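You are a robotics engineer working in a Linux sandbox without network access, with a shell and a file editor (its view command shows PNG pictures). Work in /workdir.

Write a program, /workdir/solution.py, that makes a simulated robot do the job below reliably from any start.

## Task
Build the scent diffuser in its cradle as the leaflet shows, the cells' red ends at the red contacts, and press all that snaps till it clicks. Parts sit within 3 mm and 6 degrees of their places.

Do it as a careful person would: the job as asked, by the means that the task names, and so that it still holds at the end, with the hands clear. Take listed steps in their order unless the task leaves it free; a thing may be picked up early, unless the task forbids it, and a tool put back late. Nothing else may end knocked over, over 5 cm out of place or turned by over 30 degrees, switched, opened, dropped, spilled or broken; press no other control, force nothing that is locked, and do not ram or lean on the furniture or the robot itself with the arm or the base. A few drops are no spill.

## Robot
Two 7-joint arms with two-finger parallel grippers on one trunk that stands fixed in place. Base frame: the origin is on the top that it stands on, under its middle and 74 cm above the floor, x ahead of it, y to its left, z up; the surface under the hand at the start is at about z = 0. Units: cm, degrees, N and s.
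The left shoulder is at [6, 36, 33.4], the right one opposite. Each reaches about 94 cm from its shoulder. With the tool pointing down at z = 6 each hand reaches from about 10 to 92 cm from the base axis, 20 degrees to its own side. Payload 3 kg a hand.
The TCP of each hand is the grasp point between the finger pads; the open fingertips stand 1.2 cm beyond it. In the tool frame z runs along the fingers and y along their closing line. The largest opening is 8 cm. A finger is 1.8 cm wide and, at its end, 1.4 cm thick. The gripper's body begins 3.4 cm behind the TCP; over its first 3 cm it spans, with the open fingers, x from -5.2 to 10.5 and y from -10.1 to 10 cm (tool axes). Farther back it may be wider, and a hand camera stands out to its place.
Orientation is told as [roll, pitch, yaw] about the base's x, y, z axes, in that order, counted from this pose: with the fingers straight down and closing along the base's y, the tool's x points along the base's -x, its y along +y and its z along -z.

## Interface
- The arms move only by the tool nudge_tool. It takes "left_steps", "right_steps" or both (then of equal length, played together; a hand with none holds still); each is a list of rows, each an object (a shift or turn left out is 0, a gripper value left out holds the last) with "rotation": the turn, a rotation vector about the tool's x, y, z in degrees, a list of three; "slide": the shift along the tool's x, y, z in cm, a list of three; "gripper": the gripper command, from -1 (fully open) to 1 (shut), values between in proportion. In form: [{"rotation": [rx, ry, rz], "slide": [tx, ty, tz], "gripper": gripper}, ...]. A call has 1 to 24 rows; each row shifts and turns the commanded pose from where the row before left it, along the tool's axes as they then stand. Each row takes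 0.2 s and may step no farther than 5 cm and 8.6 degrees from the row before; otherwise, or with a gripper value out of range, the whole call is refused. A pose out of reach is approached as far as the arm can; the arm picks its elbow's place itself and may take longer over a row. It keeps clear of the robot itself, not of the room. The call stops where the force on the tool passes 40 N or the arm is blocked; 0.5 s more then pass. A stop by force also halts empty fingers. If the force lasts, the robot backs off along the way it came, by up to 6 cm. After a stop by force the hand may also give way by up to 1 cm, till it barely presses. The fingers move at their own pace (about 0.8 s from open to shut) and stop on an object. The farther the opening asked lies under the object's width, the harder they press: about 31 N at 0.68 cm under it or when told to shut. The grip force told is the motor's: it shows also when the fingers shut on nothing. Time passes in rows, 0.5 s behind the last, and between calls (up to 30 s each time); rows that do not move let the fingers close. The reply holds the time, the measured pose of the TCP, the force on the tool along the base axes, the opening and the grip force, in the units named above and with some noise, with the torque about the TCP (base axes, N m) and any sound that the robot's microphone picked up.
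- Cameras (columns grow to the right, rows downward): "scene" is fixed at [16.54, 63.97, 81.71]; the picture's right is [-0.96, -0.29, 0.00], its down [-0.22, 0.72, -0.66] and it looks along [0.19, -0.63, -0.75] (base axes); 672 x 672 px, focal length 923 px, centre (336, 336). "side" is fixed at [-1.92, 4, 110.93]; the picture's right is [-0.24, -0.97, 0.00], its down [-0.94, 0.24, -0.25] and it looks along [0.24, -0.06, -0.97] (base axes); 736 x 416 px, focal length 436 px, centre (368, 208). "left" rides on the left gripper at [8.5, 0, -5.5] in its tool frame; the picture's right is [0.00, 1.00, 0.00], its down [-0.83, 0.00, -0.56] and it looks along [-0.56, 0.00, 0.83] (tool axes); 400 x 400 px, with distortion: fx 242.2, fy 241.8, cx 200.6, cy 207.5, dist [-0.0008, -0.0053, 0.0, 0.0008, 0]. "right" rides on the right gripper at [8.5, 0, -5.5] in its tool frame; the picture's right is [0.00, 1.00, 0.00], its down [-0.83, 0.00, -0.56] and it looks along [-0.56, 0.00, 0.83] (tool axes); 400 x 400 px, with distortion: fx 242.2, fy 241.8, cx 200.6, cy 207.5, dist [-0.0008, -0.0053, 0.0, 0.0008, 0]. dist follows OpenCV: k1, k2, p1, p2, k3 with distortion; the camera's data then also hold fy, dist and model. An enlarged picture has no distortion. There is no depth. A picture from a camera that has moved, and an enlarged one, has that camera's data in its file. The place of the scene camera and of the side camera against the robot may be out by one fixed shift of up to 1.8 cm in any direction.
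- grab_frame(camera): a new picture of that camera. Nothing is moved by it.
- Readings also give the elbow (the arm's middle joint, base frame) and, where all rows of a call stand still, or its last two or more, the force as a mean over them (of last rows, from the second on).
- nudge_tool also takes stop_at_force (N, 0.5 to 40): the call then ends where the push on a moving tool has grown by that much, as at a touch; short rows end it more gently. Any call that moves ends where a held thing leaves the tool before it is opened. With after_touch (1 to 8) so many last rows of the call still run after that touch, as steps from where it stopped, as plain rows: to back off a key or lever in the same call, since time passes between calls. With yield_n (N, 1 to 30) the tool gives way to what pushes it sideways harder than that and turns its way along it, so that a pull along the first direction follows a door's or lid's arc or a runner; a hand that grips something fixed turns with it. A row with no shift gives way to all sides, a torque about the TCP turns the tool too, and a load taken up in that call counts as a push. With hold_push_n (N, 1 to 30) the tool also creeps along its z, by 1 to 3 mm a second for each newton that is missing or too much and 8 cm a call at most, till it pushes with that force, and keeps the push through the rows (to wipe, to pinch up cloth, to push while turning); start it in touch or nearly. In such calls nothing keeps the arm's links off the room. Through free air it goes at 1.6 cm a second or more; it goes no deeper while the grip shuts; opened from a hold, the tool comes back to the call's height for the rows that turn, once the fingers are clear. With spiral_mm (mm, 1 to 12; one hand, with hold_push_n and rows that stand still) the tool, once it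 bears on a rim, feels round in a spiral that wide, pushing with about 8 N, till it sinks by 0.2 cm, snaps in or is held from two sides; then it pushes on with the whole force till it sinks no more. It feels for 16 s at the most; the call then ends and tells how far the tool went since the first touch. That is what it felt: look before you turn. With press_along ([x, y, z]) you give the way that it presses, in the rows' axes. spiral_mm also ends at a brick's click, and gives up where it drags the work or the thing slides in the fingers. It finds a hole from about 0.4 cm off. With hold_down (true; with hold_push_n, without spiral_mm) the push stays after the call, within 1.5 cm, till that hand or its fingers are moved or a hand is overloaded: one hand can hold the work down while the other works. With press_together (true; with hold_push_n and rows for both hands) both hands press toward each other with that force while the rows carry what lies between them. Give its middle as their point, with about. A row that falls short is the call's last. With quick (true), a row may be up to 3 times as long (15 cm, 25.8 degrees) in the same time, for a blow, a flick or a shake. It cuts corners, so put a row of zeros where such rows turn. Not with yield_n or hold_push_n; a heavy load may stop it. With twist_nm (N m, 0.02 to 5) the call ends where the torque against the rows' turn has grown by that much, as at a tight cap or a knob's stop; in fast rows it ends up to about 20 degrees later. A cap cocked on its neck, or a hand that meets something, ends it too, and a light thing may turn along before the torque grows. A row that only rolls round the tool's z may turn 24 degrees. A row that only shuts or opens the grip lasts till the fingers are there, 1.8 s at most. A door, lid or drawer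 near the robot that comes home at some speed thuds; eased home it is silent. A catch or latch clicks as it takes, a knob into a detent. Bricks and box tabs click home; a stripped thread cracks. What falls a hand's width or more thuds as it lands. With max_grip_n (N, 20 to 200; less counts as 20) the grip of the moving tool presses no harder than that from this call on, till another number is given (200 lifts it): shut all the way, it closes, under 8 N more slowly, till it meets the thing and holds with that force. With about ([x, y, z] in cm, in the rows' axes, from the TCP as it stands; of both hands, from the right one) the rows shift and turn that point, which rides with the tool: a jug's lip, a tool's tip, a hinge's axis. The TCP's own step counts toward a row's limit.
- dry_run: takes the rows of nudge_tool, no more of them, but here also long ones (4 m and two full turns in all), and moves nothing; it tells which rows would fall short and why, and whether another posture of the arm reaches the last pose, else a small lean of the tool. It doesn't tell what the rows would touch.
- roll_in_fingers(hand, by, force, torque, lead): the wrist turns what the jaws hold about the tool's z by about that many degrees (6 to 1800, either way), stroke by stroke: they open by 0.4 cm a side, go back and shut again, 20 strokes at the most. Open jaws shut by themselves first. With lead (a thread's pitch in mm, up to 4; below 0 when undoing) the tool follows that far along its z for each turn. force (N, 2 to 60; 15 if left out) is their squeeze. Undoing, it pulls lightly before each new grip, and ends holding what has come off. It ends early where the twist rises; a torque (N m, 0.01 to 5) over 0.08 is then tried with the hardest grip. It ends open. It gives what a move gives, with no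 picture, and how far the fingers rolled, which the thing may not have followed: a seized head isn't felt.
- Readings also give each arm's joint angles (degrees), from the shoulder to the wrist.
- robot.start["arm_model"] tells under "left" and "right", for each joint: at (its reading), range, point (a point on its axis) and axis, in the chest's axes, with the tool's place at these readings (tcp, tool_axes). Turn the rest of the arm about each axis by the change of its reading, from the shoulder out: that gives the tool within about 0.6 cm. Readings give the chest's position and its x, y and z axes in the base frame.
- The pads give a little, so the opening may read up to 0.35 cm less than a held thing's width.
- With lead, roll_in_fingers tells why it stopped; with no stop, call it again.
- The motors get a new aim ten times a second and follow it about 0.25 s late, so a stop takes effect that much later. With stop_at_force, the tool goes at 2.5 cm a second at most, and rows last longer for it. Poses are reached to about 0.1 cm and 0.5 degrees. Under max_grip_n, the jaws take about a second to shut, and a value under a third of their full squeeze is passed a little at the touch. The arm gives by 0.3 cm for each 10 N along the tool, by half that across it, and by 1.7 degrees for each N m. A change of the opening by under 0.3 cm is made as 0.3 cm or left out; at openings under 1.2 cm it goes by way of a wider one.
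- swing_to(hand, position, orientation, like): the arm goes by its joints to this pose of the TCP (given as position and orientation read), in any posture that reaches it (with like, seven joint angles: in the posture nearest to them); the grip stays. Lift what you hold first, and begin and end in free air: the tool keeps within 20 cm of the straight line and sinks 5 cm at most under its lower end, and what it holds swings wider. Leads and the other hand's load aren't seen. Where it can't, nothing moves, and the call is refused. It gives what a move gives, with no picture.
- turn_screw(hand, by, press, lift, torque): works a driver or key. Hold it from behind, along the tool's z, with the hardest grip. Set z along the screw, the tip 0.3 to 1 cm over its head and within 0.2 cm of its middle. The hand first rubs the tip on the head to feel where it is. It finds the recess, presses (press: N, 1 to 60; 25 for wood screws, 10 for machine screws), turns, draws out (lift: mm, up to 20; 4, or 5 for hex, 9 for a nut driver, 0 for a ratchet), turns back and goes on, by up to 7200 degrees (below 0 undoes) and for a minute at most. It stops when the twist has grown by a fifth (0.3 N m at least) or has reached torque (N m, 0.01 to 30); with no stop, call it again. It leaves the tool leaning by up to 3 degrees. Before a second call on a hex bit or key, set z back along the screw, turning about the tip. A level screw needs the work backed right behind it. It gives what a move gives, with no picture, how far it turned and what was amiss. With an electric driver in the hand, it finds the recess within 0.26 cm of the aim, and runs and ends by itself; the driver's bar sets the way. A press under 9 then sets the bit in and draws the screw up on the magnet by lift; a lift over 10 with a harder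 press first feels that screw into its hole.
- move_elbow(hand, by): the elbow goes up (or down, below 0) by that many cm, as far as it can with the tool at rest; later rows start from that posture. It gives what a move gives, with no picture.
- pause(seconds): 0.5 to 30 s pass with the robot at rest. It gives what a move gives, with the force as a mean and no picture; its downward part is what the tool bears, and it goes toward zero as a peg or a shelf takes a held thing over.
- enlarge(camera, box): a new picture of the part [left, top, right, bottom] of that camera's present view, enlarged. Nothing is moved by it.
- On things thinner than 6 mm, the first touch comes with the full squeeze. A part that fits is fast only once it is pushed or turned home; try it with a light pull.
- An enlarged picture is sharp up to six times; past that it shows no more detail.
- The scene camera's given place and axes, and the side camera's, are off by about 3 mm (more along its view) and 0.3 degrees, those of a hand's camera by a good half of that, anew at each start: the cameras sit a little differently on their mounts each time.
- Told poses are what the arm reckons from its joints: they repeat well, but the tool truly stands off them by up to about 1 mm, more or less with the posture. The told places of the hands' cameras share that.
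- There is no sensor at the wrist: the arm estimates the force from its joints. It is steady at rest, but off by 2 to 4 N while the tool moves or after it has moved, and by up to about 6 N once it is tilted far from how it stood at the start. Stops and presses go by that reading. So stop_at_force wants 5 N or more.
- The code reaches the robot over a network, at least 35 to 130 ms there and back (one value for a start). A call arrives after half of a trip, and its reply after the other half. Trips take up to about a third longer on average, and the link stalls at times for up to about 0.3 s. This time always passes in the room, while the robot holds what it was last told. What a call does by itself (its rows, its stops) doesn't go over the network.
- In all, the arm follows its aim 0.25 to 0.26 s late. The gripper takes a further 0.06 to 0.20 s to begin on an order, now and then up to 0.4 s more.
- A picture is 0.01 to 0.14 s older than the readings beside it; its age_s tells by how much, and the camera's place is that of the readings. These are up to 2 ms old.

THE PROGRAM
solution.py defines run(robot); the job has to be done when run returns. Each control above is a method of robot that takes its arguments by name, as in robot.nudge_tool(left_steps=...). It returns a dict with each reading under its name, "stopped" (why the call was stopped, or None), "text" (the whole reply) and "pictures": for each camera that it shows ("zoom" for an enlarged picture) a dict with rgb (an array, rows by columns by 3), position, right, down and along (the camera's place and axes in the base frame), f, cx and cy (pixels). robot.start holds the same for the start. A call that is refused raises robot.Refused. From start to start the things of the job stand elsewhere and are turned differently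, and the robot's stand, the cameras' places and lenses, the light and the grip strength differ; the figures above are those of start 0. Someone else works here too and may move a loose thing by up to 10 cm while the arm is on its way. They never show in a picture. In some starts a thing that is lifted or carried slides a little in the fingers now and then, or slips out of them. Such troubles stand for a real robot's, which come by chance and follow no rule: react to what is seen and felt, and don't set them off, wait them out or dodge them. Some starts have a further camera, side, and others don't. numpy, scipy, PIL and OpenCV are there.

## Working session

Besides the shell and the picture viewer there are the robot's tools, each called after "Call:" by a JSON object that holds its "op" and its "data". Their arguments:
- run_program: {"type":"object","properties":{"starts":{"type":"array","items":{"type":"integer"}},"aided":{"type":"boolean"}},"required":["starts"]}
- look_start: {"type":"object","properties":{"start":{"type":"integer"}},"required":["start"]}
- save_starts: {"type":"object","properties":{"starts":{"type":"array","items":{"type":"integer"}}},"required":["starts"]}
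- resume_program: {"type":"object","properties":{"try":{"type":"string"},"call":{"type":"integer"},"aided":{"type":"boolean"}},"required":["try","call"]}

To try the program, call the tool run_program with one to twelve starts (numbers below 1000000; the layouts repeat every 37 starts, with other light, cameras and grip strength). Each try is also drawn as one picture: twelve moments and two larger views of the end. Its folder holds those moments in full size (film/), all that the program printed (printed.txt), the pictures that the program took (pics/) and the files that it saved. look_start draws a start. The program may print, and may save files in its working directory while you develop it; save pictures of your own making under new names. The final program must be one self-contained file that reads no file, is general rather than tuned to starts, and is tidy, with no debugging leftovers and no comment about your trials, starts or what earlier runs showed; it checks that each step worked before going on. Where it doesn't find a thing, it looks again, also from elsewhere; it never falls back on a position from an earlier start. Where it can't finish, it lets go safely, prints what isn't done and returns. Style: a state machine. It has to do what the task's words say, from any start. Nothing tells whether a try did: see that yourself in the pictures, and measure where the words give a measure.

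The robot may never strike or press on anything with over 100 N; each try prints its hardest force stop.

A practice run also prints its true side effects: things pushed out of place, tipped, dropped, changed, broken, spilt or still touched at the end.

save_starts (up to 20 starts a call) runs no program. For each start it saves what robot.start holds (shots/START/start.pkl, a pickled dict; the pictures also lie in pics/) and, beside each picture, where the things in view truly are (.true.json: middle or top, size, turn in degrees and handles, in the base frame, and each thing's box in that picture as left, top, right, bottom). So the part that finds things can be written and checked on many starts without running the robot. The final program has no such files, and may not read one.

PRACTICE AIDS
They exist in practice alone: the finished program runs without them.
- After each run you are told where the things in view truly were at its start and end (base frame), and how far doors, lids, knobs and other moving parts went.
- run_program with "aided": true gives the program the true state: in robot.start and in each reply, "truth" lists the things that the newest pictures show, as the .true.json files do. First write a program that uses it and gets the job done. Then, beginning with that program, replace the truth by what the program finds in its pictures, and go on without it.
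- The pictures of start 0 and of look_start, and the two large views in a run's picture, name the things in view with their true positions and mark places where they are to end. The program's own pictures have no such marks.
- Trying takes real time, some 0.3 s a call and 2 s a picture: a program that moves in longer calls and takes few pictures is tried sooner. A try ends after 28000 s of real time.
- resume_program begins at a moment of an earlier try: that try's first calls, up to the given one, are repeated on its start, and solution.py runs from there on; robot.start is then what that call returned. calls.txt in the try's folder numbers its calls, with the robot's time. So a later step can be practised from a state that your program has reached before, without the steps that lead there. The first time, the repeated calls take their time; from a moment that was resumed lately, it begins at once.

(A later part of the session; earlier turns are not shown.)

```bash
cd /workdir && cat src/i_machine.py
```

```text
# ----------------------------------------------------------------------------
# The job as a state machine
# ----------------------------------------------------------------------------

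PARKING = (38, 65, 44)   # distance and outward bearing from the shoulder, height
SURVEYS = [              # rounds of views: distance from the shoulder, height, lean and outward bearings
    (38, 48, 16, (-50, -15, 20, 55)),
    (46, 38, 4, (-65, -35, -5, 25, 55)),
]
PATIENCE = 60            # for one step; a plan uses up 1 of it and a mishap 4
GOOD_FIT = 0.33          # the share of a shape's edges that has to show
SURE_RATING = 0.12       # of a thing in a survey
LOWEST_WRIST = 14.0      # below this the forearm comes near the table
FREE_AIR = 32.0          # above all that stands on the table
WRIGGLES = [np.array([x, y, z, *tilt, 0]) for x, y in itertools.product((-2.5, 0, 2.5), repeat=2) for z in (0.4, 2.5)
            for tilt in [(0, 0), (6, 0), (-6, 0), (0, 6), (0, -6)]]
LONG_PARTS = (CHASSIS, COVER)


class Mishap(Exception):
    """Something did not go as expected."""


class NoWay(Mishap):
    """The arm can't work at this tool pose; nothing has changed on the table."""

    def __init__(self, pose, reason="no way to the place"):
        super().__init__(reason)
        self.pose = pose


class Askew(Mishap):
    """The part lies on its seat, but not in it."""


def expect(fact, otherwise):
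    if not fact:
        raise Mishap(otherwise)


class Builder:
    """Each state is a method that does its part, checks it and returns the next state."""

    def __init__(self, robot):
        self.hands = [Hand(robot, side) for side in ("left", "right")]
        self.hand = None          # the hand at work
        self.bench = Bench()
        self.todo = list(LEAFLET)
        self.silent = []          # parts that sit in their seats, but were not heard to click
        self.step = LEAFLET[0]    # the next of the leaflet, or the trial of the sleeve
        self.patience = PATIENCE
        self.presses = 0
        self.pickup = None
        self.held = None          # the pose of the part in the tool frame
        self.destination = None
        self.seat = None          # where the last look showed the seat
        self.may_be_seated = False

    def planner(self):
        return Planner(self.bench, self.hands, self.step)

    def forget_shunned(self):
        for hand in self.hands:
            hand.shunned.clear()

    # Moving about

    @staticmethod
    def parking(hand):
        distance, bearing, height = PARKING
        return hand.pose_at(distance, bearing * hand.outward, height)

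    def put_to_work(self, hand):
        if self.hand not in (None, hand):
            self.park()
        self.hand = hand

    def park(self):
        """Takes the hand at work out of the way, with its arm in an easy posture."""
        hand, place = self.hand, self.parking(self.hand)
        while not self.take_a_way([place]) and hand.pose[2, 3] < FREE_AIR:
            self.work_up_to(hand.pose[2, 3] + 5)
        hand.unwind(place)

    def boxes(self):
        boxes = hand_boxes(self.hand.opening)
        if self.held is None:
            return boxes
        load = carry(self.held, self.step.kind.shape.skin)
        return np.array([*boxes, (load.min(0), load.max(0))])

    def clear_above(self, pose, margin):
        """The lowest pose, from this one up, that has the margin round the hand; else the one with most room."""
        near, poses = self.bench.surroundings([pose[:3, 3]]), [raised(pose, height) for height in range(12)]
        return max(poses, key=lambda pose: min(near.gap(self.boxes(), pose), margin))

    def take_a_way(self, goals, then=()):
        """Goes to the first of the goals that has a clear way, and from which the arm could go on through then."""
        hand, floor = self.hand, 8.5 if self.held is None else CARRYING_HEIGHT
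        hand.move_elbow(30)
        for goal in goals:
            for legs in itertools.islice(ways(self.bench, hand, goal, self.boxes(), floor), 0, 30, 5):
                if hand.can_follow([hand.pose, *sum(legs, []), *then]):
                    for leg in legs:
                        expect(hand.follow(leg, 4.0 if self.held is None else 3.0), "the hand was stopped on its way")
                    if (apart(hand.pose, goal) < (1.0, 4.0)).all():
                        return True
                    break
        return False

    def travel(self, goals, work):
        """Goes to one of the goals, to work from there at the pose; a barred way may be open from the parking place."""
        for last_try in (False, True):
            parked = apart(self.hand.pose, self.parking(self.hand))[0] < 3
            if self.take_a_way(goals, work):
                return
            if apart(self.hand.pose, self.parking(self.hand))[0] > 3:
                self.park()
            if parked or last_try:
                raise NoWay(work[-1])

    def work_up_to(self, height):
        """Gains height by short steps toward free air, each clear and one that a cramped arm can make."""
        hand, boxes = self.hand, self.boxes()
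        for attempt in range(16):
            if hand.pose[2, 3] > height - 0.5:
                return
            start, near = hand.pose, self.bench.surroundings([hand.pose[:3, 3]])
            free = hand.pose_at(48, hand.round_shoulder(start)[1], 45)[:3, 3]
            margin = min(0.5, near.gap(boxes, start)) - 0.05
            steps = sorted((shifted(start, step) for step in WRIGGLES),
                           key=lambda pose: np.linalg.norm(pose[:3, 3] - free) + 10 * hand.strain(pose))
            clear = (pose for pose in steps if near.gap(boxes, pose) > margin and hand.can_follow([pose]))
            hand.follow([next(clear, start)], 1.0, stop_at_force=10)
            if apart(hand.pose, start)[0] < 0.5:
                hand.move_elbow(8 * (-1) ** attempt)
        raise Mishap("the arm is stuck")

    def lift(self, by, pace=1.5):
        height = self.hand.pose[2, 3] + by
        self.hand.reach(raised(self.hand.pose, by), pace, within=0.3)
        self.work_up_to(height)

    def let_go(self, opening):
        self.hand.open_to(opening)
        self.held = None
        self.lift(4.0)
        self.hand.open_to(WIDE_OPEN)

    def way_in(self, height):
        """The pose this high over the grip: straight above it, or back along the fingers where that eases the arm."""
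        tool, boxes = self.pickup.tool(), hand_boxes(self.pickup.opening())
        near, slant = self.bench.surroundings([tool[:3, 3]], self.pickup.thing), tool[:3, 2] / tool[2, 2]
        eases = self.hand.strain(raised(tool, 5)) > max(0.7, self.hand.strain(shifted(tool, 5 * slant)) + 0.04)
        margin = min(0.5, near.gap(boxes, tool)) - 0.05
        clear = eases and all(near.gap(boxes, shifted(tool, back * slant)) > margin for back in range(1, 7))
        return shifted(tool, height * (slant if clear else UP))

    def tool_over_seat(self, height):
        return raised(self.seat @ inverse(self.held), height)

    def above_seat(self):
        """How far the held part still has to go."""
        return (self.hand.pose @ self.held)[2, 3] - self.seat[2, 3]

    # Looking

    def held_shapes(self):
        """The shapes that the held part may have."""
        if self.step.kind is FILTER:
            return [squashed_filter_shape(self.hand.opening, bulge) for bulge in (1.0, 1.04, 1.08, 1.12, 1.16)]
        return [self.step.kind.shape]

    def blockers(self, tool):
        """What hides things from the camera of the hand at work, at this tool pose."""
        load = [] if self.held is None else [(self.held_shapes()[-1], tool @ self.held)]
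        return [(hand_shape(self.hand.opening), tool), *load]

    def holding(self):
        if self.held is None or self.hand.dropped:
            return False
        return self.hand.opening > (self.step.kind.squashed or self.pickup.grip.width) - 0.6

    def look_at_held(self):
        """Finds the part in the fingers, also where it has slid; tells whether it shows."""
        expect(self.holding(), "the part is gone from the fingers")
        hand, shapes, pose = self.hand, self.held_shapes(), self.hand.pose @ self.held
        pictures = hand.photograph(carry(pose, shapes[-1].skin), 1.0)
        spin = 1.5 if self.step.kind.period else 0.01
        firm = spread((0.1, 0.06, 0.04), (0.5, 0.7, spin), hand.pose[:3, :3])
        loose = spread((0.4, 0.06, 0.4), (0.7, 8, spin), hand.pose[:3, :3])
        fit = best_fit((best_fit(fit_shape(shape, raised(pose, -sag), cov, pictures, [hand.body()]) for shape in shapes)
                        for sag, cov in [(0, firm), (0, loose), (0.8, loose), (1.6, loose)]), lead=0.05)
        if fit.support > GOOD_FIT:
            self.held = inverse(hand.pose) @ fit.pose
        return fit.support > GOOD_FIT

    def holds_well(self):
        return self.look_at_held() and (apart(self.held @ self.pickup.grip.pose, np.eye(4)) < (0.6, 10)).all()

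    def look_at(self, thing):
        """Finds a loose thing exactly."""
        hand, bench = self.hand, self.bench
        blockers = self.blockers(hand.pose) + [other.body() for other in bench.placed() + bench.loose if other is not thing]
        props = props_under(thing, bench.fixtures)
        pictures = hand.photograph(np.vstack([other.points() for other in [thing, *props]]), 1.2)
        fitter = fit_propped if props else fit_resting
        fit = best_fit((fitter(thing.kind, thing.pose, doubt, pictures, blockers) for doubt in (0.25, 0.7)), lead=0.05)
        for prop in props:
            prop.pose = fit_resting(prop.kind, prop.pose, 0.2, pictures, [*blockers, (thing.kind.shape, fit.pose)]).pose
        if fit.support < GOOD_FIT:
            bench.missed.append(Thing(thing.kind, thing.pose))
            hand.shunned.append(raised(self.pickup.tool(), 1))
            raise Mishap(f"the {thing.kind.name} is not where it was")
        thing.pose = min(fit.pose @ thing.kind.twins, key=lambda pose: angle_between(pose[:3, 0], thing.pose[:3, 0]))

    def look_at_work(self, doubt):
        """Finds the work round the seat, and from it the seat."""
        hand, bench, assembly = self.hand, self.bench, self.bench.assembly()
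        size = np.abs(self.step.kind.shape.skin).max() + 3.5
        points = assembly.skin[np.linalg.norm(assembly.skin - self.step.seat, axis=1) < size]
        pictures = hand.photograph(carry(bench.work, points), 0.2 + 2 * doubt, 3 if size > 10 else 2)
        cov = spread((doubt, doubt, 0.06), (0.12, 0.12, 3 * doubt))
        fit = fit_shape(assembly, bench.work, cov, pictures, self.blockers(hand.pose))
        if fit.support < GOOD_FIT:
            raise NoWay(self.tool_over_seat(0), "the work doesn't show")
        bench.work = flat(*fit.pose[:2, 3], CRADLE_FLOOR, heading(fit.pose[:3, 0]))
        self.seat = frame(carry(fit.pose, self.step.seat), bench.work[:3, :3]) @ self.destination.pose

    def look_at_seat(self):
        """The pose of the part that was let go over its seat: in it, proud of it, or with one side on its rim."""
        hand, kind = self.hand, self.step.kind
        pictures = hand.photograph(carry(self.seat, kind.shape.skin), 0.9)
        blockers, spin = [hand.body(), (self.bench.assembly(), self.bench.work)], 1.5 if kind.period else 0.01
        guesses = [((0, 0, 0), 0.08, 1.5), ((0, 0, 0.4), 0.1, 5)]
        guesses += [((*polar(0.4, side), 0.4, *polar(11, side - 90)), 0.2, 4) for side in range(0, 360, 60)]
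        fit = best_fit((fit_shape(kind.shape, shifted(self.seat, step), spread((doubt, doubt, 0.2), (tilt, tilt, spin)), pictures, blockers)
                        for step, doubt, tilt in guesses), lead=0.08)
        expect(fit.support > GOOD_FIT, "the part is not on its seat")
        return fit.pose

    def looks_beside(self, over):
        """A long part hides its seat: poses to the side of it, those first that show the work well and lie near."""
        def cost(tool):
            view = Picture(self.hand.lens, tool @ self.hand.mount, None)
            points = visible_edges(self.bench.assembly(), self.bench.work, view.eye, self.blockers(tool))[0]
            shown = view.shows(view.project(points)[0], 10).sum()
            return 100 / (1 + shown) + apart(tool, over)[0] / 15 + self.hand.strain(tool)

        return sorted((self.clear_above(over @ flat(0, side * by, -1), 1.0) for side in SIDES for by in (7.5, 10, 13)), key=cost)

    # The states: finding and fetching a part

    def prepare(self):
        for hand in self.hands:
            calibrated = hand.calibrate()
            hand.rise(38 - hand.pose[2, 3], 4.0)
            place = hand.round_shoulder(hand.pose)
            place[[0, 2]] = PARKING[0], PARKING[2]
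            hand.follow([hand.pose_at(*place)])
            if not calibrated:
                hand.calibrate()
        self.hands[1].swing_high(self.parking(self.hands[1]))
        return self.survey

    def survey(self):
        """Looks over the whole table, again from elsewhere where a part doesn't show."""
        bench, pictures = self.bench, []
        if self.hand:
            self.park()
        self.hand = None
        kinds = [step.kind for step in self.todo] + ([CRADLE, RACK] if bench.work is None else [])
        known = [] if bench.work is None else bench.placed() + bench.fixtures
        for distance, height, lean, bearings in SURVEYS:
            for hand in self.hands:
                for bearing in bearings:
                    hand.swing_high(hand.pose_at(distance, bearing * hand.outward, height, 0, 0, lean, 0))
                    pictures += hand.quarters()
                hand.swing_high(self.parking(hand))
            finder = Finder(pictures, Grid(flat(-10, -105), (95, 195), 0.25), bench.first_room)
            found = finder.find(kinds, known, bench.loose, bench.missed)
            if sum(thing.rating > SURE_RATING for thing in found) == len(kinds):
                break
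        bench.note(found, Room(finder, known + found, self.hands))
        expect(bench.work is not None, "the cradle doesn't show")
        return self.plan

    def plan(self):
        if not self.todo:
            return self.finish
        bench, kind = self.bench, self.todo[0].kind
        self.patience -= 1
        expect(self.patience >= 0, "this step has taken too many tries")
        self.step = TRIAL if kind is SLEEVE and bench.sleeve_needs_trial() else self.todo[0]
        on_table = sum(thing.rating > SURE_RATING for thing in bench.all_of(kind))
        if self.may_be_seated and on_table < sum(step.kind is kind for step in self.todo):
            return self.look_for
        expect(bench.all_of(self.step.kind), f"the {self.step.kind.name} doesn't show")
        pickup = self.planner().best_pickup(self.hand)
        if pickup is None:
            self.forget_shunned()
            raise Mishap("no way to take the part")
        self.pickup, self.may_be_seated = pickup, False
        return self.approach

    def approach(self):
        """Hovers over the part and finds it exactly."""
        self.put_to_work(self.pickup.hand)
        thing, planned = self.pickup.thing, self.pickup.tool()
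        hover = self.way_in(thing.points()[:, 2].max() + FINGERTIP + 3 - planned[2, 3])
        self.travel([self.clear_above(hover, 0.8)], [planned])
        if self.hand.wrist_height(planned) < LOWEST_WRIST:
            self.park()
            raise NoWay(planned)
        self.look_at(thing)
        return self.grasp if (apart(planned, self.pickup.tool()) < (0.7, 8.0)).all() else self.plan

    def grasp(self):
        hand, pickup, kind = self.hand, self.pickup, self.step.kind
        thing, tool = pickup.thing, pickup.tool()
        above = self.way_in(thing.points()[:, 2].max() + 2.0 - lowest_corners(hand_boxes(0), tool).min())
        hand.open_to(pickup.opening())
        there = hand.reach(above, within=0.05)
        if there:
            hand.follow([tool], 0.4, stop_at_force=8)
            there = apart(hand.pose, tool)[0] < 0.3 and hand.reach(tool, 1.0)
        if not there:
            self.let_go(pickup.opening())
            raise NoWay(tool, "the fingers didn't get round the part")
        hand.open_to(0, max_grip_n=kind.grip_force)
        hand.rest(1.0 if kind.squashed else 0.5)
        hand.clicked = hand.dropped = False
        self.held = inverse(hand.pose) @ raised(tool, -pickup.nudge.lift) @ inverse(pickup.grip.pose)
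        self.bench.loose = [other for other in self.bench.loose if other is not thing]
        if not (self.holding() and hand.opening < pickup.grip.width + 0.4):
            self.let_go(max(hand.opening, pickup.grip.width) + FINGER_PLAY)
            raise Mishap("the fingers didn't get the part")
        self.lift(2.0, 1.0)
        return self.carry

    def spare_place(self):
        staging = self.planner().staging(self.hand, self.pickup.grip, self.hand.pose[:3, 3])
        return cheapest([staging], Destination(0, self.pickup.origin()))

    def carry(self):
        """Takes the part over its seat; where this grip won't do for that, to a place on the table."""
        hand, step = self.hand, self.step
        self.destination = Destination()
        if self.holds_well():
            self.destination = self.planner().destination(hand, self.pickup.grip, hand.pose[:3, 3])
        if not np.isfinite(self.destination.cost):
            self.destination = self.spare_place()
        if not self.destination.seat:
            return self.set_down
        self.seat = self.bench.seat(step) @ self.destination.pose
        over = self.tool_over_seat(step.depth + 2.0)
        self.travel(self.looks_beside(over) if step.kind in LONG_PARTS else [over], [over, self.tool_over_seat(step.let_go)])
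        return self.try_on if step is TRIAL else self.align

    def set_down(self):
        """Stands the part on the table, to take it anew."""
        hand, place, self.may_be_seated = self.hand, self.destination.pose, False
        self.travel([raised(place @ inverse(self.held), 2.5)], [place @ inverse(self.held)])
        seen = self.look_at_held()
        if seen:
            expect(hand.reach(raised(place @ inverse(self.held), 0.5), within=0.05), "the hand didn't get to the place")
        hand.follow([raised(place @ inverse(self.held), -0.15)], 0.15, stop_at_force=6)
        self.bench.loose.append(Thing(self.step.kind, place))
        self.let_go(self.pickup.grip.width + 2)
        return self.plan if seen else self.survey

    # The states: putting it in

    def resting_height(self, aside):
        """How high over its seat the held cap stays under a light push, this far to the side of it."""
        hand = self.hand
        over, down = (self.tool_over_seat(height) @ flat(y=aside) for height in (self.step.depth + 0.3, -0.3))
        expect(hand.reach(over), "the hand didn't get over the sleeve")
        hand.follow([down], 0.05, stop_at_force=5)
        hand.push(4)
        height = self.above_seat()
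        hand.rise(self.step.depth + 0.3 - height, 0.5)
        return height

    def try_on(self):
        """Feels whether the cap meets a catch in the sleeve's upper end; the rim serves as the gauge."""
        bench, sleeve = self.bench, self.bench.all_of(SLEEVE)[0]
        expect(self.holds_well(), "the part has slid in the fingers")
        self.look_at(sleeve)
        self.seat = frame(carry(sleeve.pose, TRIAL.seat), self.seat[:3, :3])
        rim = max(self.resting_height(side * 0.6) for side in SIDES)
        height = min(self.resting_height(0) for _ in range(2)) - rim + PLUG_LENGTH
        expect(abs(height) < 0.3, "the cap doesn't go into the sleeve")
        bench.note_trial(height)
        self.hand.rise(2.0)
        self.destination = Destination(0, self.pickup.origin())
        return self.set_down

    def align(self):
        hand, step, self.may_be_seated = self.hand, self.step, True
        expect(self.holds_well(), "the part has slid in the fingers")
        self.look_at_work(0.25 if step.kind is CHASSIS else 0.12)
        if step.kind in LONG_PARTS:
            expect(hand.follow([self.tool_over_seat(self.above_seat())], 2.0), "the hand was stopped over the work")
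        expect(hand.reach(self.tool_over_seat(step.depth + 0.4)), "the hand didn't get over the seat")
        expect(self.holds_well(), "the part has slid in the fingers")
        if step.kind not in LONG_PARTS:
            self.look_at_work(0.05)
        expect(hand.reach(self.tool_over_seat(step.depth + 0.25)), "the hand didn't get over the seat")
        return self.insert

    def insert(self):
        """Lowers the part into its seat, feels for the way where it catches, and pushes it home."""
        hand, step = self.hand, self.step
        if step.kind is FILTER or step.let_go:
            hand.follow([self.tool_over_seat(step.let_go)], 0.15, stop_at_force=8)
        else:
            hand.follow([self.tool_over_seat(-0.15)], 0.15, stop_at_force=8)
            expect(hand.clicked or self.holding(), "the part is gone from the fingers")
            for force, options in [(8, {}), (12, {"spiral_mm": 2}), (18 if step.snaps else 12, {})]:
                if not hand.clicked and self.above_seat() > step.proud:
                    hand.push(force, **options)
            expect(hand.clicked or self.above_seat() < step.proud, "the part doesn't go in")
            for force in step.pushes:
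                if not hand.clicked:
                    hand.push(force)
        self.let_go(self.pickup.grip.width + FINGER_PLAY)
        return self.press if step.snaps and not hand.clicked else self.check

    def press(self):
        """Presses the part with the fingertips, harder and harder, till it clicks."""
        hand, step = self.hand, self.step
        top = step.kind.height if step.kind is not COVER else COVER_TOP
        axes = (self.seat @ self.pickup.grip.pose)[:3, :3]
        tip = np.array([0.78 * np.clip(-10 * axes[2, 0], -1, 1), 0, FINGERTIP])
        touch = frame(self.seat[:3, 3] + (top + step.let_go / 2) * UP, axes) @ frame(-tip)
        self.presses += 1
        hand.open_to(step.straddle)
        expect(hand.reach(raised(touch, 2.0)), "the hand didn't get over the part")
        hand.follow([touch], 0.3, stop_at_force=8)
        for force in (10, 18, 24, 30) if step.snaps else (10,):
            if not hand.clicked:
                hand.push(force)
        self.let_go(step.straddle)
        return self.check

    def look_for(self):
        """A part that was lost over the work and is nowhere on the table may have fallen into its seat."""
        self.may_be_seated = False
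        self.put_to_work(self.pickup.hand)
        over = raised(self.seat @ self.pickup.grip.pose, self.step.depth + 4)
        self.travel([over], [over])
        return self.check

    def check(self):
        """A click tells that the part is home. Without one it is looked at, and pressed again or put in anew."""
        hand, step, bench = self.hand, self.step, self.bench
        if not hand.clicked:
            pose = self.look_at_seat()
            seated = pose[2, 3] - self.seat[2, 3] < 0.35 and angle_between(pose[:3, 2], UP) < 6
            if (step.snaps or not seated) and self.presses < 2:
                return self.press
            if not seated:
                self.pickup = Pickup(0, hand, Thing(step.kind, frame(pose[:3, 3], self.seat[:3, :3])), np.eye(4), self.pickup.grip, Nudge())
                raise Askew("the part doesn't sit right")
            self.silent += [step.kind.name] * step.snaps
        bench.built.append(Thing(step.kind, flat(*step.seat) @ self.destination.pose))
        self.todo.pop(0)
        self.patience, self.presses, self.may_be_seated = PATIENCE, 0, False
        self.forget_shunned()
        return self.plan

    # The states: mishaps and the end

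    def after(self, mishap):
        """The state that deals with the mishap."""
        self.patience -= 1 if isinstance(mishap, NoWay) else 4
        if self.patience < 0:
            return self.give_up
        if isinstance(mishap, NoWay):
            self.hand.shunned.append(mishap.pose)
            return self.plan if self.held is None else self.carry
        if isinstance(mishap, Askew):
            return self.take_back
        return self.survey if self.hand is None else self.recover

    def take_back(self):
        """Lifts the part off its seat, to put it in anew."""
        self.presses, self.may_be_seated = 0, True
        self.grasp()
        self.lift(self.step.depth, 1.0)
        return self.carry

    def recover(self):
        hand = self.hand
        hand.rest()
        if self.holding():
            hand.follow([self.clear_above(hand.pose, 1.5)], 1.0)
            return self.carry
        self.let_go(hand.opening if self.held is None else max(hand.opening, self.pickup.grip.width) + FINGER_PLAY)
        return self.survey

    def give_up(self):
        """Puts down what the hand holds: on a free place, else straight below."""
        with suppress(Exception):
            if self.holding():
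                self.destination = self.spare_place()
                self.set_down()
        with suppress(Exception):
            if self.held is not None:
                self.hand.follow([raised(self.hand.pose, -(self.hand.pose @ self.held)[2, 3])], 0.3, stop_at_force=6)
                self.let_go(self.pickup.grip.width + FINGER_PLAY)
        return self.finish

    def finish(self):
        with suppress(Exception):
            if self.hand:
                self.park()
        if self.silent:
            print("Pressed hard, but not heard to click: " + ", ".join(self.silent))
        print("Not done: " + ", ".join(step.kind.name for step in self.todo) if self.todo else "The diffuser is built.")


def run(robot):
    builder = Builder(robot)
    state = builder.prepare
    while state:
        try:
            state = state()
        except Exception as mishap:
            print(f"{builder.step.kind.name}, {state.__name__}: {mishap}")
            state = builder.after(mishap)
```

```bash
cd /workdir && cat src/d_hand.py src/e_kit.py
```

```text
# ----------------------------------------------------------------------------
# One arm with its gripper and camera
# ----------------------------------------------------------------------------

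CAMERA_MOUNT = frame((8.5, 0, -5.5), turn((0, -34.216, 0)) @ turn((0, 0, 90)))
FINGERTIP, FINGER_WIDTH, WIDE_OPEN = 1.2, 1.8, 8.0
FINGER_EDGES = [((0.872, 0.913, -0.499), (0.826, 0.924, 0.999)), ((0.85, 0.785, -0.501), (-0.85, 0.786, -0.492)),
                ((0.738, 0.101, 1.107), (0.748, 0.8, 1.122)), ((-0.858, 0.05, -0.481), (-0.865, 0.699, -0.495))]
CAMERA_BOX = np.array([(3.0, -2.2, -9.5), (10.6, 2.2, -4.5)])
FINGERS, PALM = slice(0, 6), slice(6, 11)  # among the hand's boxes
WRIST_LENGTH, WRIST_OFFSET = 20.7, 8.8
WRIST_SWEEP = np.array([[(-15, -8, -27), (15, 8, -14.7)], [(-8, -15, -27), (8, 15, -14.7)]])   # at any roll
EASY_POSTURE = (-32, 0, 135, 0, 77, 0)      # the joints after the first, with the tool pointing down


def finger_edges(opening):
    shape = Shape(0.05)
    for side, ends in itertools.product(SIDES, FINGER_EDGES):
        shape.line(*[(x, side * (opening / 2 + y), z) for x, y, z in ends], margin=0.08)
    return shape


def hand_shape(opening):
    """The gripper as boxes in the tool frame."""
    shape, gap = Shape(), opening / 2
    for side in SIDES:
        shape.block(both(FINGER_WIDTH / 2), (side * gap, side * (gap + 1.45)), (-0.6, FINGERTIP))
        shape.block(both(1.0), (side * (gap + 0.8), side * (gap + 2.1)), (-1.8, -0.6))
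        shape.block(both(1.1), (side * (gap + 1.2), side * (gap + 2.65)), (-3.4, -1.8))
    shape.block(both(2.2), both(10.3), (-4.2, -3.4)).block(both(3.2), both(10.3), (-10.5, -4.2))
    shape.block((-5.2, -3.0), both(2.2), (-9.6, -5.4)).block(both(6.0), both(6.0), (-28.0, -10.5))
    return shape


@cache
def hand_boxes(opening):
    return np.array(hand_shape(opening).boxes + [CAMERA_BOX])


def tool_axes(yaw, lean=0.0):
    """Fingers down, then leaned about their closing line; a lean above 0 lifts the camera."""
    return turn((0, 0, yaw)) @ turn((0, lean, 0)) @ POINTING_DOWN


def tool_yaw(pose):
    return heading(pose[:3, 1]) - 90


def rows_along(start, poses, pace, twist=8.0):
    rows = []
    for end in poses:
        step = step_between(start, end)
        count = int(np.ceil(max(np.linalg.norm(step[:3]) / pace, np.linalg.norm(step[3:]) / twist, 1e-3)))
        for k in range(count):
            axes = shifted(start, step * k / count)[:3, :3]
            rows.append({"slide": (step[:3] @ axes / count).tolist(), "rotation": (step[3:] @ axes / count).tolist()})
        start = end
    return rows


def apart(a, b):
    """Distance and angle between two poses."""
    return np.linalg.norm(step_between(a, b).reshape(2, 3), axis=1)


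class Hand:
    def __init__(self, robot, side):
        self.robot, self.side, self.mount = robot, side, CAMERA_MOUNT
        self.shoulder = np.array(robot.start["chest position"]) + robot.start["arm_model"][side]["point"][0]
        self.outward = np.sign(self.shoulder[1])
        self.sense = robot.start["arm_model"][side]["axis"][0][2]
        self.roll_middle = -45.0 * self.outward
        self.clicked, self.dropped, self.shunned = False, False, []
        self.read(robot.start)
        self.lens = robot.start["pictures"][side]
        self.camera_shift = self.lens["position"] - (self.pose @ CAMERA_MOUNT)[:3, 3]

    def read(self, reply):
        axes = Rotation.from_euler("xyz", reply[f"{self.side}_orientation"], degrees=True).as_matrix()
        self.pose = frame(reply[f"{self.side}_position"], axes @ POINTING_DOWN)
        self.opening = reply[f"{self.side}_gripper_width"]
        self.clicked |= any(word in str(reply.get("heard")) for word in ("snap", "click"))
        self.dropped |= "left the tool" in str(reply.get("stopped"))
        self.reply = reply
        return reply

    # Moving

    def send(self, rows, **options):
        """Plays the rows; tells whether they all ran."""
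        for first in range(0, len(rows), 24):
            if self.read(self.robot.nudge_tool(**{f"{self.side}_steps": rows[first:first + 24]}, **options))["stopped"]:
                return False
        return True

    def follow(self, poses, pace=4.0, **options):
        return self.send(rows_along(self.pose, poses, pace), **options)

    def reach(self, pose, pace=2.0, within=0.025):
        """Goes to the pose and takes out what the joints' friction leaves."""
        for _ in range(4):
            if not self.follow([pose], pace) or (apart(self.pose, pose) < (within, 10 * within)).all():
                break
        return (apart(self.pose, pose) < (0.3, 2.0)).all()

    def rise(self, by, pace=1.5):
        return self.follow([raised(self.pose, by)], pace)

    def swing_high(self, pose):
        """A move well above everything on the table."""
        return self.follow(self.arc(self.round_shoulder(self.pose), self.round_shoulder(pose)), 4.8)

    def push(self, force, rows=6, **options):
        """Pushes straight down, however the tool leans."""
        return self.send([{}] * rows, hold_push_n=force, press_along=(-self.pose[2, :3]).tolist(), **options)

    def open_to(self, opening, **options):
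        return self.send([{"gripper": float(np.clip(1 - 2 * opening / WIDE_OPEN, -1, 1))}], **options)

    def rest(self, seconds=0.5):
        self.read(self.robot.pause(seconds=seconds))

    def move_elbow(self, by):
        self.read(self.robot.move_elbow(hand=self.side, by=by))

    def unwind(self, pose):
        """Brings the arm back to its easy posture, at a pose high in free air."""
        easy = np.array([self.sense * heading(pose[:2, 3] - self.shoulder[:2]), *EASY_POSTURE])
        if np.abs(self.reply[f"{self.side}_joint angles"] - easy).max() > 35 or apart(self.pose, pose)[0] > 3:
            orientation = Rotation.from_matrix(pose[:3, :3] @ POINTING_DOWN).as_euler("xyz", degrees=True)
            self.read(self.robot.swing_to(hand=self.side, position=pose[:3, 3].tolist(),
                                          orientation=orientation.tolist(), like=easy.tolist()))

    # Reach

    def can_follow(self, poses):
        rows = rows_along(self.pose, poses, 400, 170)
        return f"{self.side} hand would fall short" not in self.robot.dry_run(**{f"{self.side}_steps": rows})

    def strain(self, poses):
        """How near these tool poses are to the limits, at 1, that the reach, the wrist's roll and the other arm set."""
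        x, y, z, place = np.moveaxis(poses[..., :3, :], -1, 0)
        away = place - WRIST_LENGTH * z - self.shoulder
        ahead, aside, axial = ((away * axis).sum(-1) for axis in (x, y, z))
        distance = np.hypot(axial, np.hypot(ahead, aside) - WRIST_OFFSET)
        roll = wrapped(np.degrees(np.arctan2(-aside, -ahead)) - self.roll_middle)
        bearing = np.arctan2(*(place - self.shoulder).T[1::-1]).T
        twist = wrapped(np.degrees(np.arctan2(-y[..., 0], y[..., 1]) - bearing) - self.roll_middle)
        other_arm = np.hypot(away[..., 0], away[..., 1] + 2 * self.shoulder[1])
        return np.max([(46 - distance) / 26, (distance - 46) / 25, np.abs(roll) / 150, np.abs(twist) / 157,
                       (46 - other_arm) / 24], axis=0)

    def reluctance(self, poses):
        """The cost of trying these tool poses again, or poses near those that have failed."""
        cost = 0
        for pose in self.shunned:
            shift = np.linalg.norm(poses[..., :3, 3] - pose[:3, 3], axis=-1)
            angle = np.degrees(np.linalg.norm(poses[..., :3, :3] - pose[:3, :3], axis=(-2, -1)) / np.sqrt(2))
            cost = cost + np.where((shift < 0.7) & (angle < 5), np.inf, 3.0 * ((shift < 3) & (angle < 20)))
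        return cost

    def wrist_height(self, pose):
        """How high the forearm would end at this tool pose, with the wrist rolled as it is now."""
        roll = self.reply[f"{self.side}_joint angles"][6]
        return carry(pose, (*polar(WRIST_OFFSET, roll), -WRIST_LENGTH))[2]

    def round_shoulder(self, pose):
        """Distance and bearing from the shoulder, height, the wrist's roll and the tool's lean."""
        away = pose[:2, 3] - self.shoulder[:2]
        roll = self.roll_middle + wrapped(tool_yaw(pose) - heading(away) - self.roll_middle)
        lean = turn_of(turn((0, 0, -tool_yaw(pose))) @ pose[:3, :3] @ POINTING_DOWN)
        return np.r_[np.linalg.norm(away), heading(away), pose[2, 3], roll, lean]

    def pose_at(self, distance, bearing, z, roll=0.0, *lean):
        axes = turn((0, 0, bearing + roll)) @ turn(lean or (0, 0, 0)) @ POINTING_DOWN
        return frame((*(self.shoulder[:2] + polar(distance, bearing)), z), axes)

    def arc(self, a, b):
        """Poses that swing round the shoulder between two places told as by round_shoulder."""
        count = int(np.ceil(max(abs(b[1] - a[1]) / 15, abs(b[3] - a[3]) / 30, 1)))
        return [self.pose_at(*(a + (b - a) * share)) for share in np.linspace(0, 1, count + 1)[1:]]

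    # Seeing

    def body(self):
        return hand_shape(self.opening), self.pose

    def enlarge(self, corner, side):
        box = [int(pixel) for pixel in (*corner, *np.add(corner, side))]
        data = self.robot.enlarge(camera=self.side, box=box)["pictures"]["zoom"]
        axes = Rotation.from_matrix(np.c_[data["right"], data["down"], data["along"]]).as_matrix()
        pose = frame(data["position"] - self.camera_shift, axes) @ inverse(CAMERA_MOUNT) @ self.mount
        return Picture(data, pose, self.body())

    def quarters(self):
        half = len(self.lens["rgb"]) // 2
        return [self.enlarge(corner, half) for corner in itertools.product((0, half), repeat=2)]

    def photograph(self, points, margin=0.3, tiles=2):
        """Enlarged pictures, at most tiles by tiles, of as many of the points as the camera sees."""
        view = Picture(self.lens, self.pose @ self.mount, self.body())
        pixels, depth = view.project(points)
        seen = view.shows(pixels) & (depth > 2)
        if not seen.any():
            return []
        pixels, border = pixels[seen], margin * view.f / np.median(depth[seen])
        low, high = np.maximum(pixels.min(0) - border, 0), np.minimum(pixels.max(0) + border, view.size)
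        side = int(np.ceil(max((high - low).max() / tiles, view.size[0] / 6)))
        if (high - low).max() < view.size[0] / 3.5:
            side = max(side, int(np.ceil((high - low).max())))
        counts = np.ceil((high - low) / side - 1e-6).astype(int)
        pictures = []
        for cell in itertools.product(*map(range, counts)):
            corner = np.clip(np.round((low + high) / 2 + (cell - counts / 2) * side), 0, view.size - side)
            if (np.abs(pixels - corner - side / 2) < side / 2 + border / 2).all(1).any():
                pictures.append(self.enlarge(corner, side))
        return pictures

    def calibrate(self):
        """Finds how the camera sits on its mount from where it sees the fingers."""
        edges, along = finger_edges(self.opening), self.pose[:3, :3] @ self.mount[:3, 2]
        points = carry(self.pose, edges.points)
        pictures = [picture for side in SIDES for picture in self.photograph(points[side * edges.points[:, 1] > 0], 0.5, 1)]
        cov = spread([0.1] * 3, [0.12] * 3)
        cov[:3, :3] += np.outer(along, along) * 0.04
        fit = fit_shape(edges, self.pose, cov, pictures)
        if fit.support > 0.45:
            self.mount = inverse(fit.pose) @ self.pose @ self.mount
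        return fit.support > 0.45

# ----------------------------------------------------------------------------
# What is known of each kind of thing, and the leaflet's steps
# ----------------------------------------------------------------------------

LEANS = (0, -27, -22, -16, -8, 8, 15, 22, 30, 38, 46, 54)
END_OVER_END = frame((0, 0, 6.8), turn((180, 0, 0)))   # of the two tall parts, the bundle and the sleeve


@dataclass(eq=False)
class Grip:
    pose: np.ndarray  # of the tool, in the part's frame
    width: float
    final: bool       # whether the part can be put in its seat this way


def grips(point, width, yaws=(0,), slides=(0,), seating=range(-16, 31), deeper=0.0):
    """Ways to take a part at the point. Slid along x or at a lean unfit for seating, they only move it about."""
    found = []
    for yaw, lean, slide in itertools.product(yaws, LEANS, slides):
        final, (cosine, sine) = lean in seating and slide == 0, polar(1.0, lean)
        lift = FINGERTIP * (cosine - 1) + FINGER_WIDTH / 2 * abs(sine) - (0 if final else deeper)
        found.append(Grip(frame(np.add(point, (slide, 0, lift)), tool_axes(yaw, lean)), width, final))
    return found


def side_grips(width):
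    """Ways to take a tall part from its side: near an end to stand it up or lay it down, in the middle to move it."""
    return [Grip(end @ frame((0, 0, height), tool_axes(0, lean)), width, False)
            for end in (np.eye(4), END_OVER_END) for height, lean in [(5.6, -44), (5.6, -36), (3.4, -90), (3.4, -70)]]


def standing_or_lying(radius):
    return np.eye(4), frame((-3.4, 0, radius), LYING)


def lies(pose):
    """Whether a part in this pose is on its side."""
    return abs(pose[2, 2]) < 0.7


@dataclass(eq=False)
class Kind:
    name: str
    shape: Shape
    colour: str
    period: float = 0                         # the turn about z that leaves it the same; 0 where it is round
    grips: list = field(default_factory=list)
    marks: tuple = ()                         # patches that tell it apart: colour, middle, radius
    rests: tuple = (np.eye(4),)               # the ways in which it may lie on the table
    squashed: float = 0                       # the width of a soft part in the grip
    grip_force: float = 200

    @cached_property
    def height(self):
        return self.shape.skin[:, 2].max()

    @cached_property
    def twins(self):
        """The moves that leave the part as it was."""
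        return np.array([flat(yaw=yaw) for yaw in np.arange(0, 360, self.period or 15)])


ALONG, ACROSS, FIFTHS = (0, 180), (90, 270), (0, 18, 36, 54)
CRADLE = Kind("cradle", cradle_shape(), "white", 180, marks=[("dark", (a * 9.17, 0, 1.2), 0.25) for a in SIDES])
RACK = Kind("cell rack", rack_shape(), "white", 180,
            marks=[("dark", (a * 2.4, b * 1.6, 0.8), 0.25) for a in SIDES for b in SIDES])
CHASSIS = Kind("chassis", chassis_shape(), "grey", 360, grips((-0.5, 0, 1.47), 5.8, ALONG, (0, -4.5, 5.5), deeper=0.12),
               marks=[("red", (-2.92, b * 1.1, 2.0), 0.4) for b in SIDES])
FAN = Kind("fan", fan_shape(), "dark", 90, grips((0, 0, 1.4), 4.0), marks=[("white", (0, 0, 1.0), 0.45)])
RETAINER = Kind("fan retainer", button_shape(0.6, 0.9), "orange", 0, grips((0, 0, 1.4), 1.2))
BOARD = Kind("circuit board", board_shape(), "green", 360, grips((0, 0.45, 1.55), 1.36, ACROSS) + grips((0, -0.128, 1.5), 3.22, ALONG, seating=()),
             marks=[("pale", (0, 0.8, 1.16), 0.55)] + [("neutral", (a * 1.1, -1.3, 0.9), 0.35) for a in SIDES])
CELL = Kind("cell", cell_shape(), "lime", 360,
            grips((0, 0, 1.65), 1.42, ALONG, np.arange(-4, 5) / 2) + grips((0, 0, 1.5), 5.0, ACROSS, seating=()),
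            marks=[("red", (1.8, 0, 1.1), 0.4)])
COVER = Kind("cover", cover_shape(), "white", 360, grips((0, 0, 2.4), 5.8, ALONG, (0, -5, 5)),
             marks=[("not white", (-5.6, 0, 2.9), 1.7)])
HATCH = Kind("battery hatch", hatch_shape(), "teal", 180,
             grips((0, 0, 2.03), 1.19) + grips((0, 0, 2.03), 2.7, (90,)), marks=[("teal", (0, 0, 1.6), 1.2)])
RED_CAP = Kind("red key cap", button_shape(0.7, 1.1), "red", 0, grips((0, 0, 1.4), 1.4))
GREEN_CAP = Kind("green key cap", button_shape(0.7, 1.1), "green", 0, grips((0, 0, 1.4), 1.4))
KNOB = Kind("speed knob", knob_shape(), "dark", 0, grips((0, 0, 1.5), 1.85))
FILTER = Kind("filter pad", filter_shape(), "dark", 0, grips((0, 0, 1.7), 4.0, seating=range(-8, 9), deeper=0.35),
              marks=[("dark", (0, 0, 0.9), 0.6)], squashed=2.8, grip_force=20)
CUP = Kind("turret cup", cup_shape(), "teal", 72, grips((0, 0, 1.7), 5.5, FIFTHS))
BUNDLE = Kind("tube bundle", bundle_shape(), "pale", 72, grips((0, 0, 6.4), 3.96, (90, 126)) + side_grips(3.96),
              marks=[("pale", (0, 0, 6.8), 1.6)], rests=standing_or_lying(1.97))
SLEEVE = Kind("clear sleeve", sleeve_shape(), "hazy", 0, grips((0, 0, 6.0), 5.52) + side_grips(5.52),
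              rests=standing_or_lying(2.762), grip_force=20)
VENT_CAP = Kind("vent cap", vent_cap_shape(), "white", 72, grips((0, 0, 2.0), 5.53, FIFTHS))


@dataclass(eq=False)
class Step:
    kind: Kind
    seat: tuple           # in the chassis' frame
    depth: float          # how far the part goes in
    snaps: bool = True
    pushes: tuple = (8, 15, 21)   # the forces that are tried while the fingers hold it
    proud: float = 0.3    # how far above the seat it may rest before it is pushed home
    straddle: float = 0   # the opening at which the fingertips bear on the part
    let_go: float = 0     # how far above the seat the fingers run out of room


LEAFLET = [
    Step(CHASSIS, (0, 0, 0), 0.7, snaps=False, pushes=()),
    Step(FAN, (TURRET_X, 0, 1.4), 1.6, snaps=False, pushes=(10,)),
    Step(RETAINER, (TURRET_X + 1.6, 1.6, 2.4), 0.6),
    Step(RETAINER, (TURRET_X - 1.6, -1.6, 2.4), 0.6),
    Step(BOARD, (0, 0, 1.9), 0.7, snaps=False, pushes=(10,)),
    Step(CELL, (-5.6, 1.1, 1.5), 1.4, proud=0.7),
    Step(CELL, (-5.6, -1.1, 1.5), 1.4, let_go=1.05),
    Step(COVER, (0, 0, 0.8), 3.9, straddle=3.6),
    Step(HATCH, (-5.6, 0, 3.3), 0.5),
    Step(RED_CAP, (1.1, -1.3, 3.9), 0.8),
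    Step(GREEN_CAP, (-1.1, -1.3, 3.9), 0.8),
    Step(KNOB, (0, 0.8, 3.9), 0.9),
    Step(FILTER, (TURRET_X, 0, 3.7), 0.5, snaps=False),
    Step(CUP, (TURRET_X, 0, 3.7), 0.9, straddle=3.6),
    Step(BUNDLE, (TURRET_X, 0, 4.88), 2.3, snaps=False, pushes=(10,)),
    Step(SLEEVE, (TURRET_X, 0, 5.6), 6.1, straddle=4.2),
    Step(VENT_CAP, (TURRET_X, 0, 11.83), 0.7),
]
CRADLE_FLOOR, COVER_TOP = 0.6, 2.9

# The sleeve's ends look alike, but the vent cap snaps into only one. So the cap is tried lightly on the standing sleeve.
TRIAL = Step(VENT_CAP, (0, 0, 6.1), 0.7)
PLUG_LENGTH = 0.6     # from the cap on the sleeve's rim down to its seat
CATCH_HEIGHT = 0.11   # how far above its seat it rests on the catch


@dataclass(eq=False)
class Thing:
    kind: Kind
    pose: np.ndarray
    rating: float = 1.0

    def points(self):
        return carry(self.pose, self.kind.shape.skin)

    def upright(self):
        return self.pose[2, 2] > 0.9

    def body(self):
        return self.kind.shape, self.pose
```

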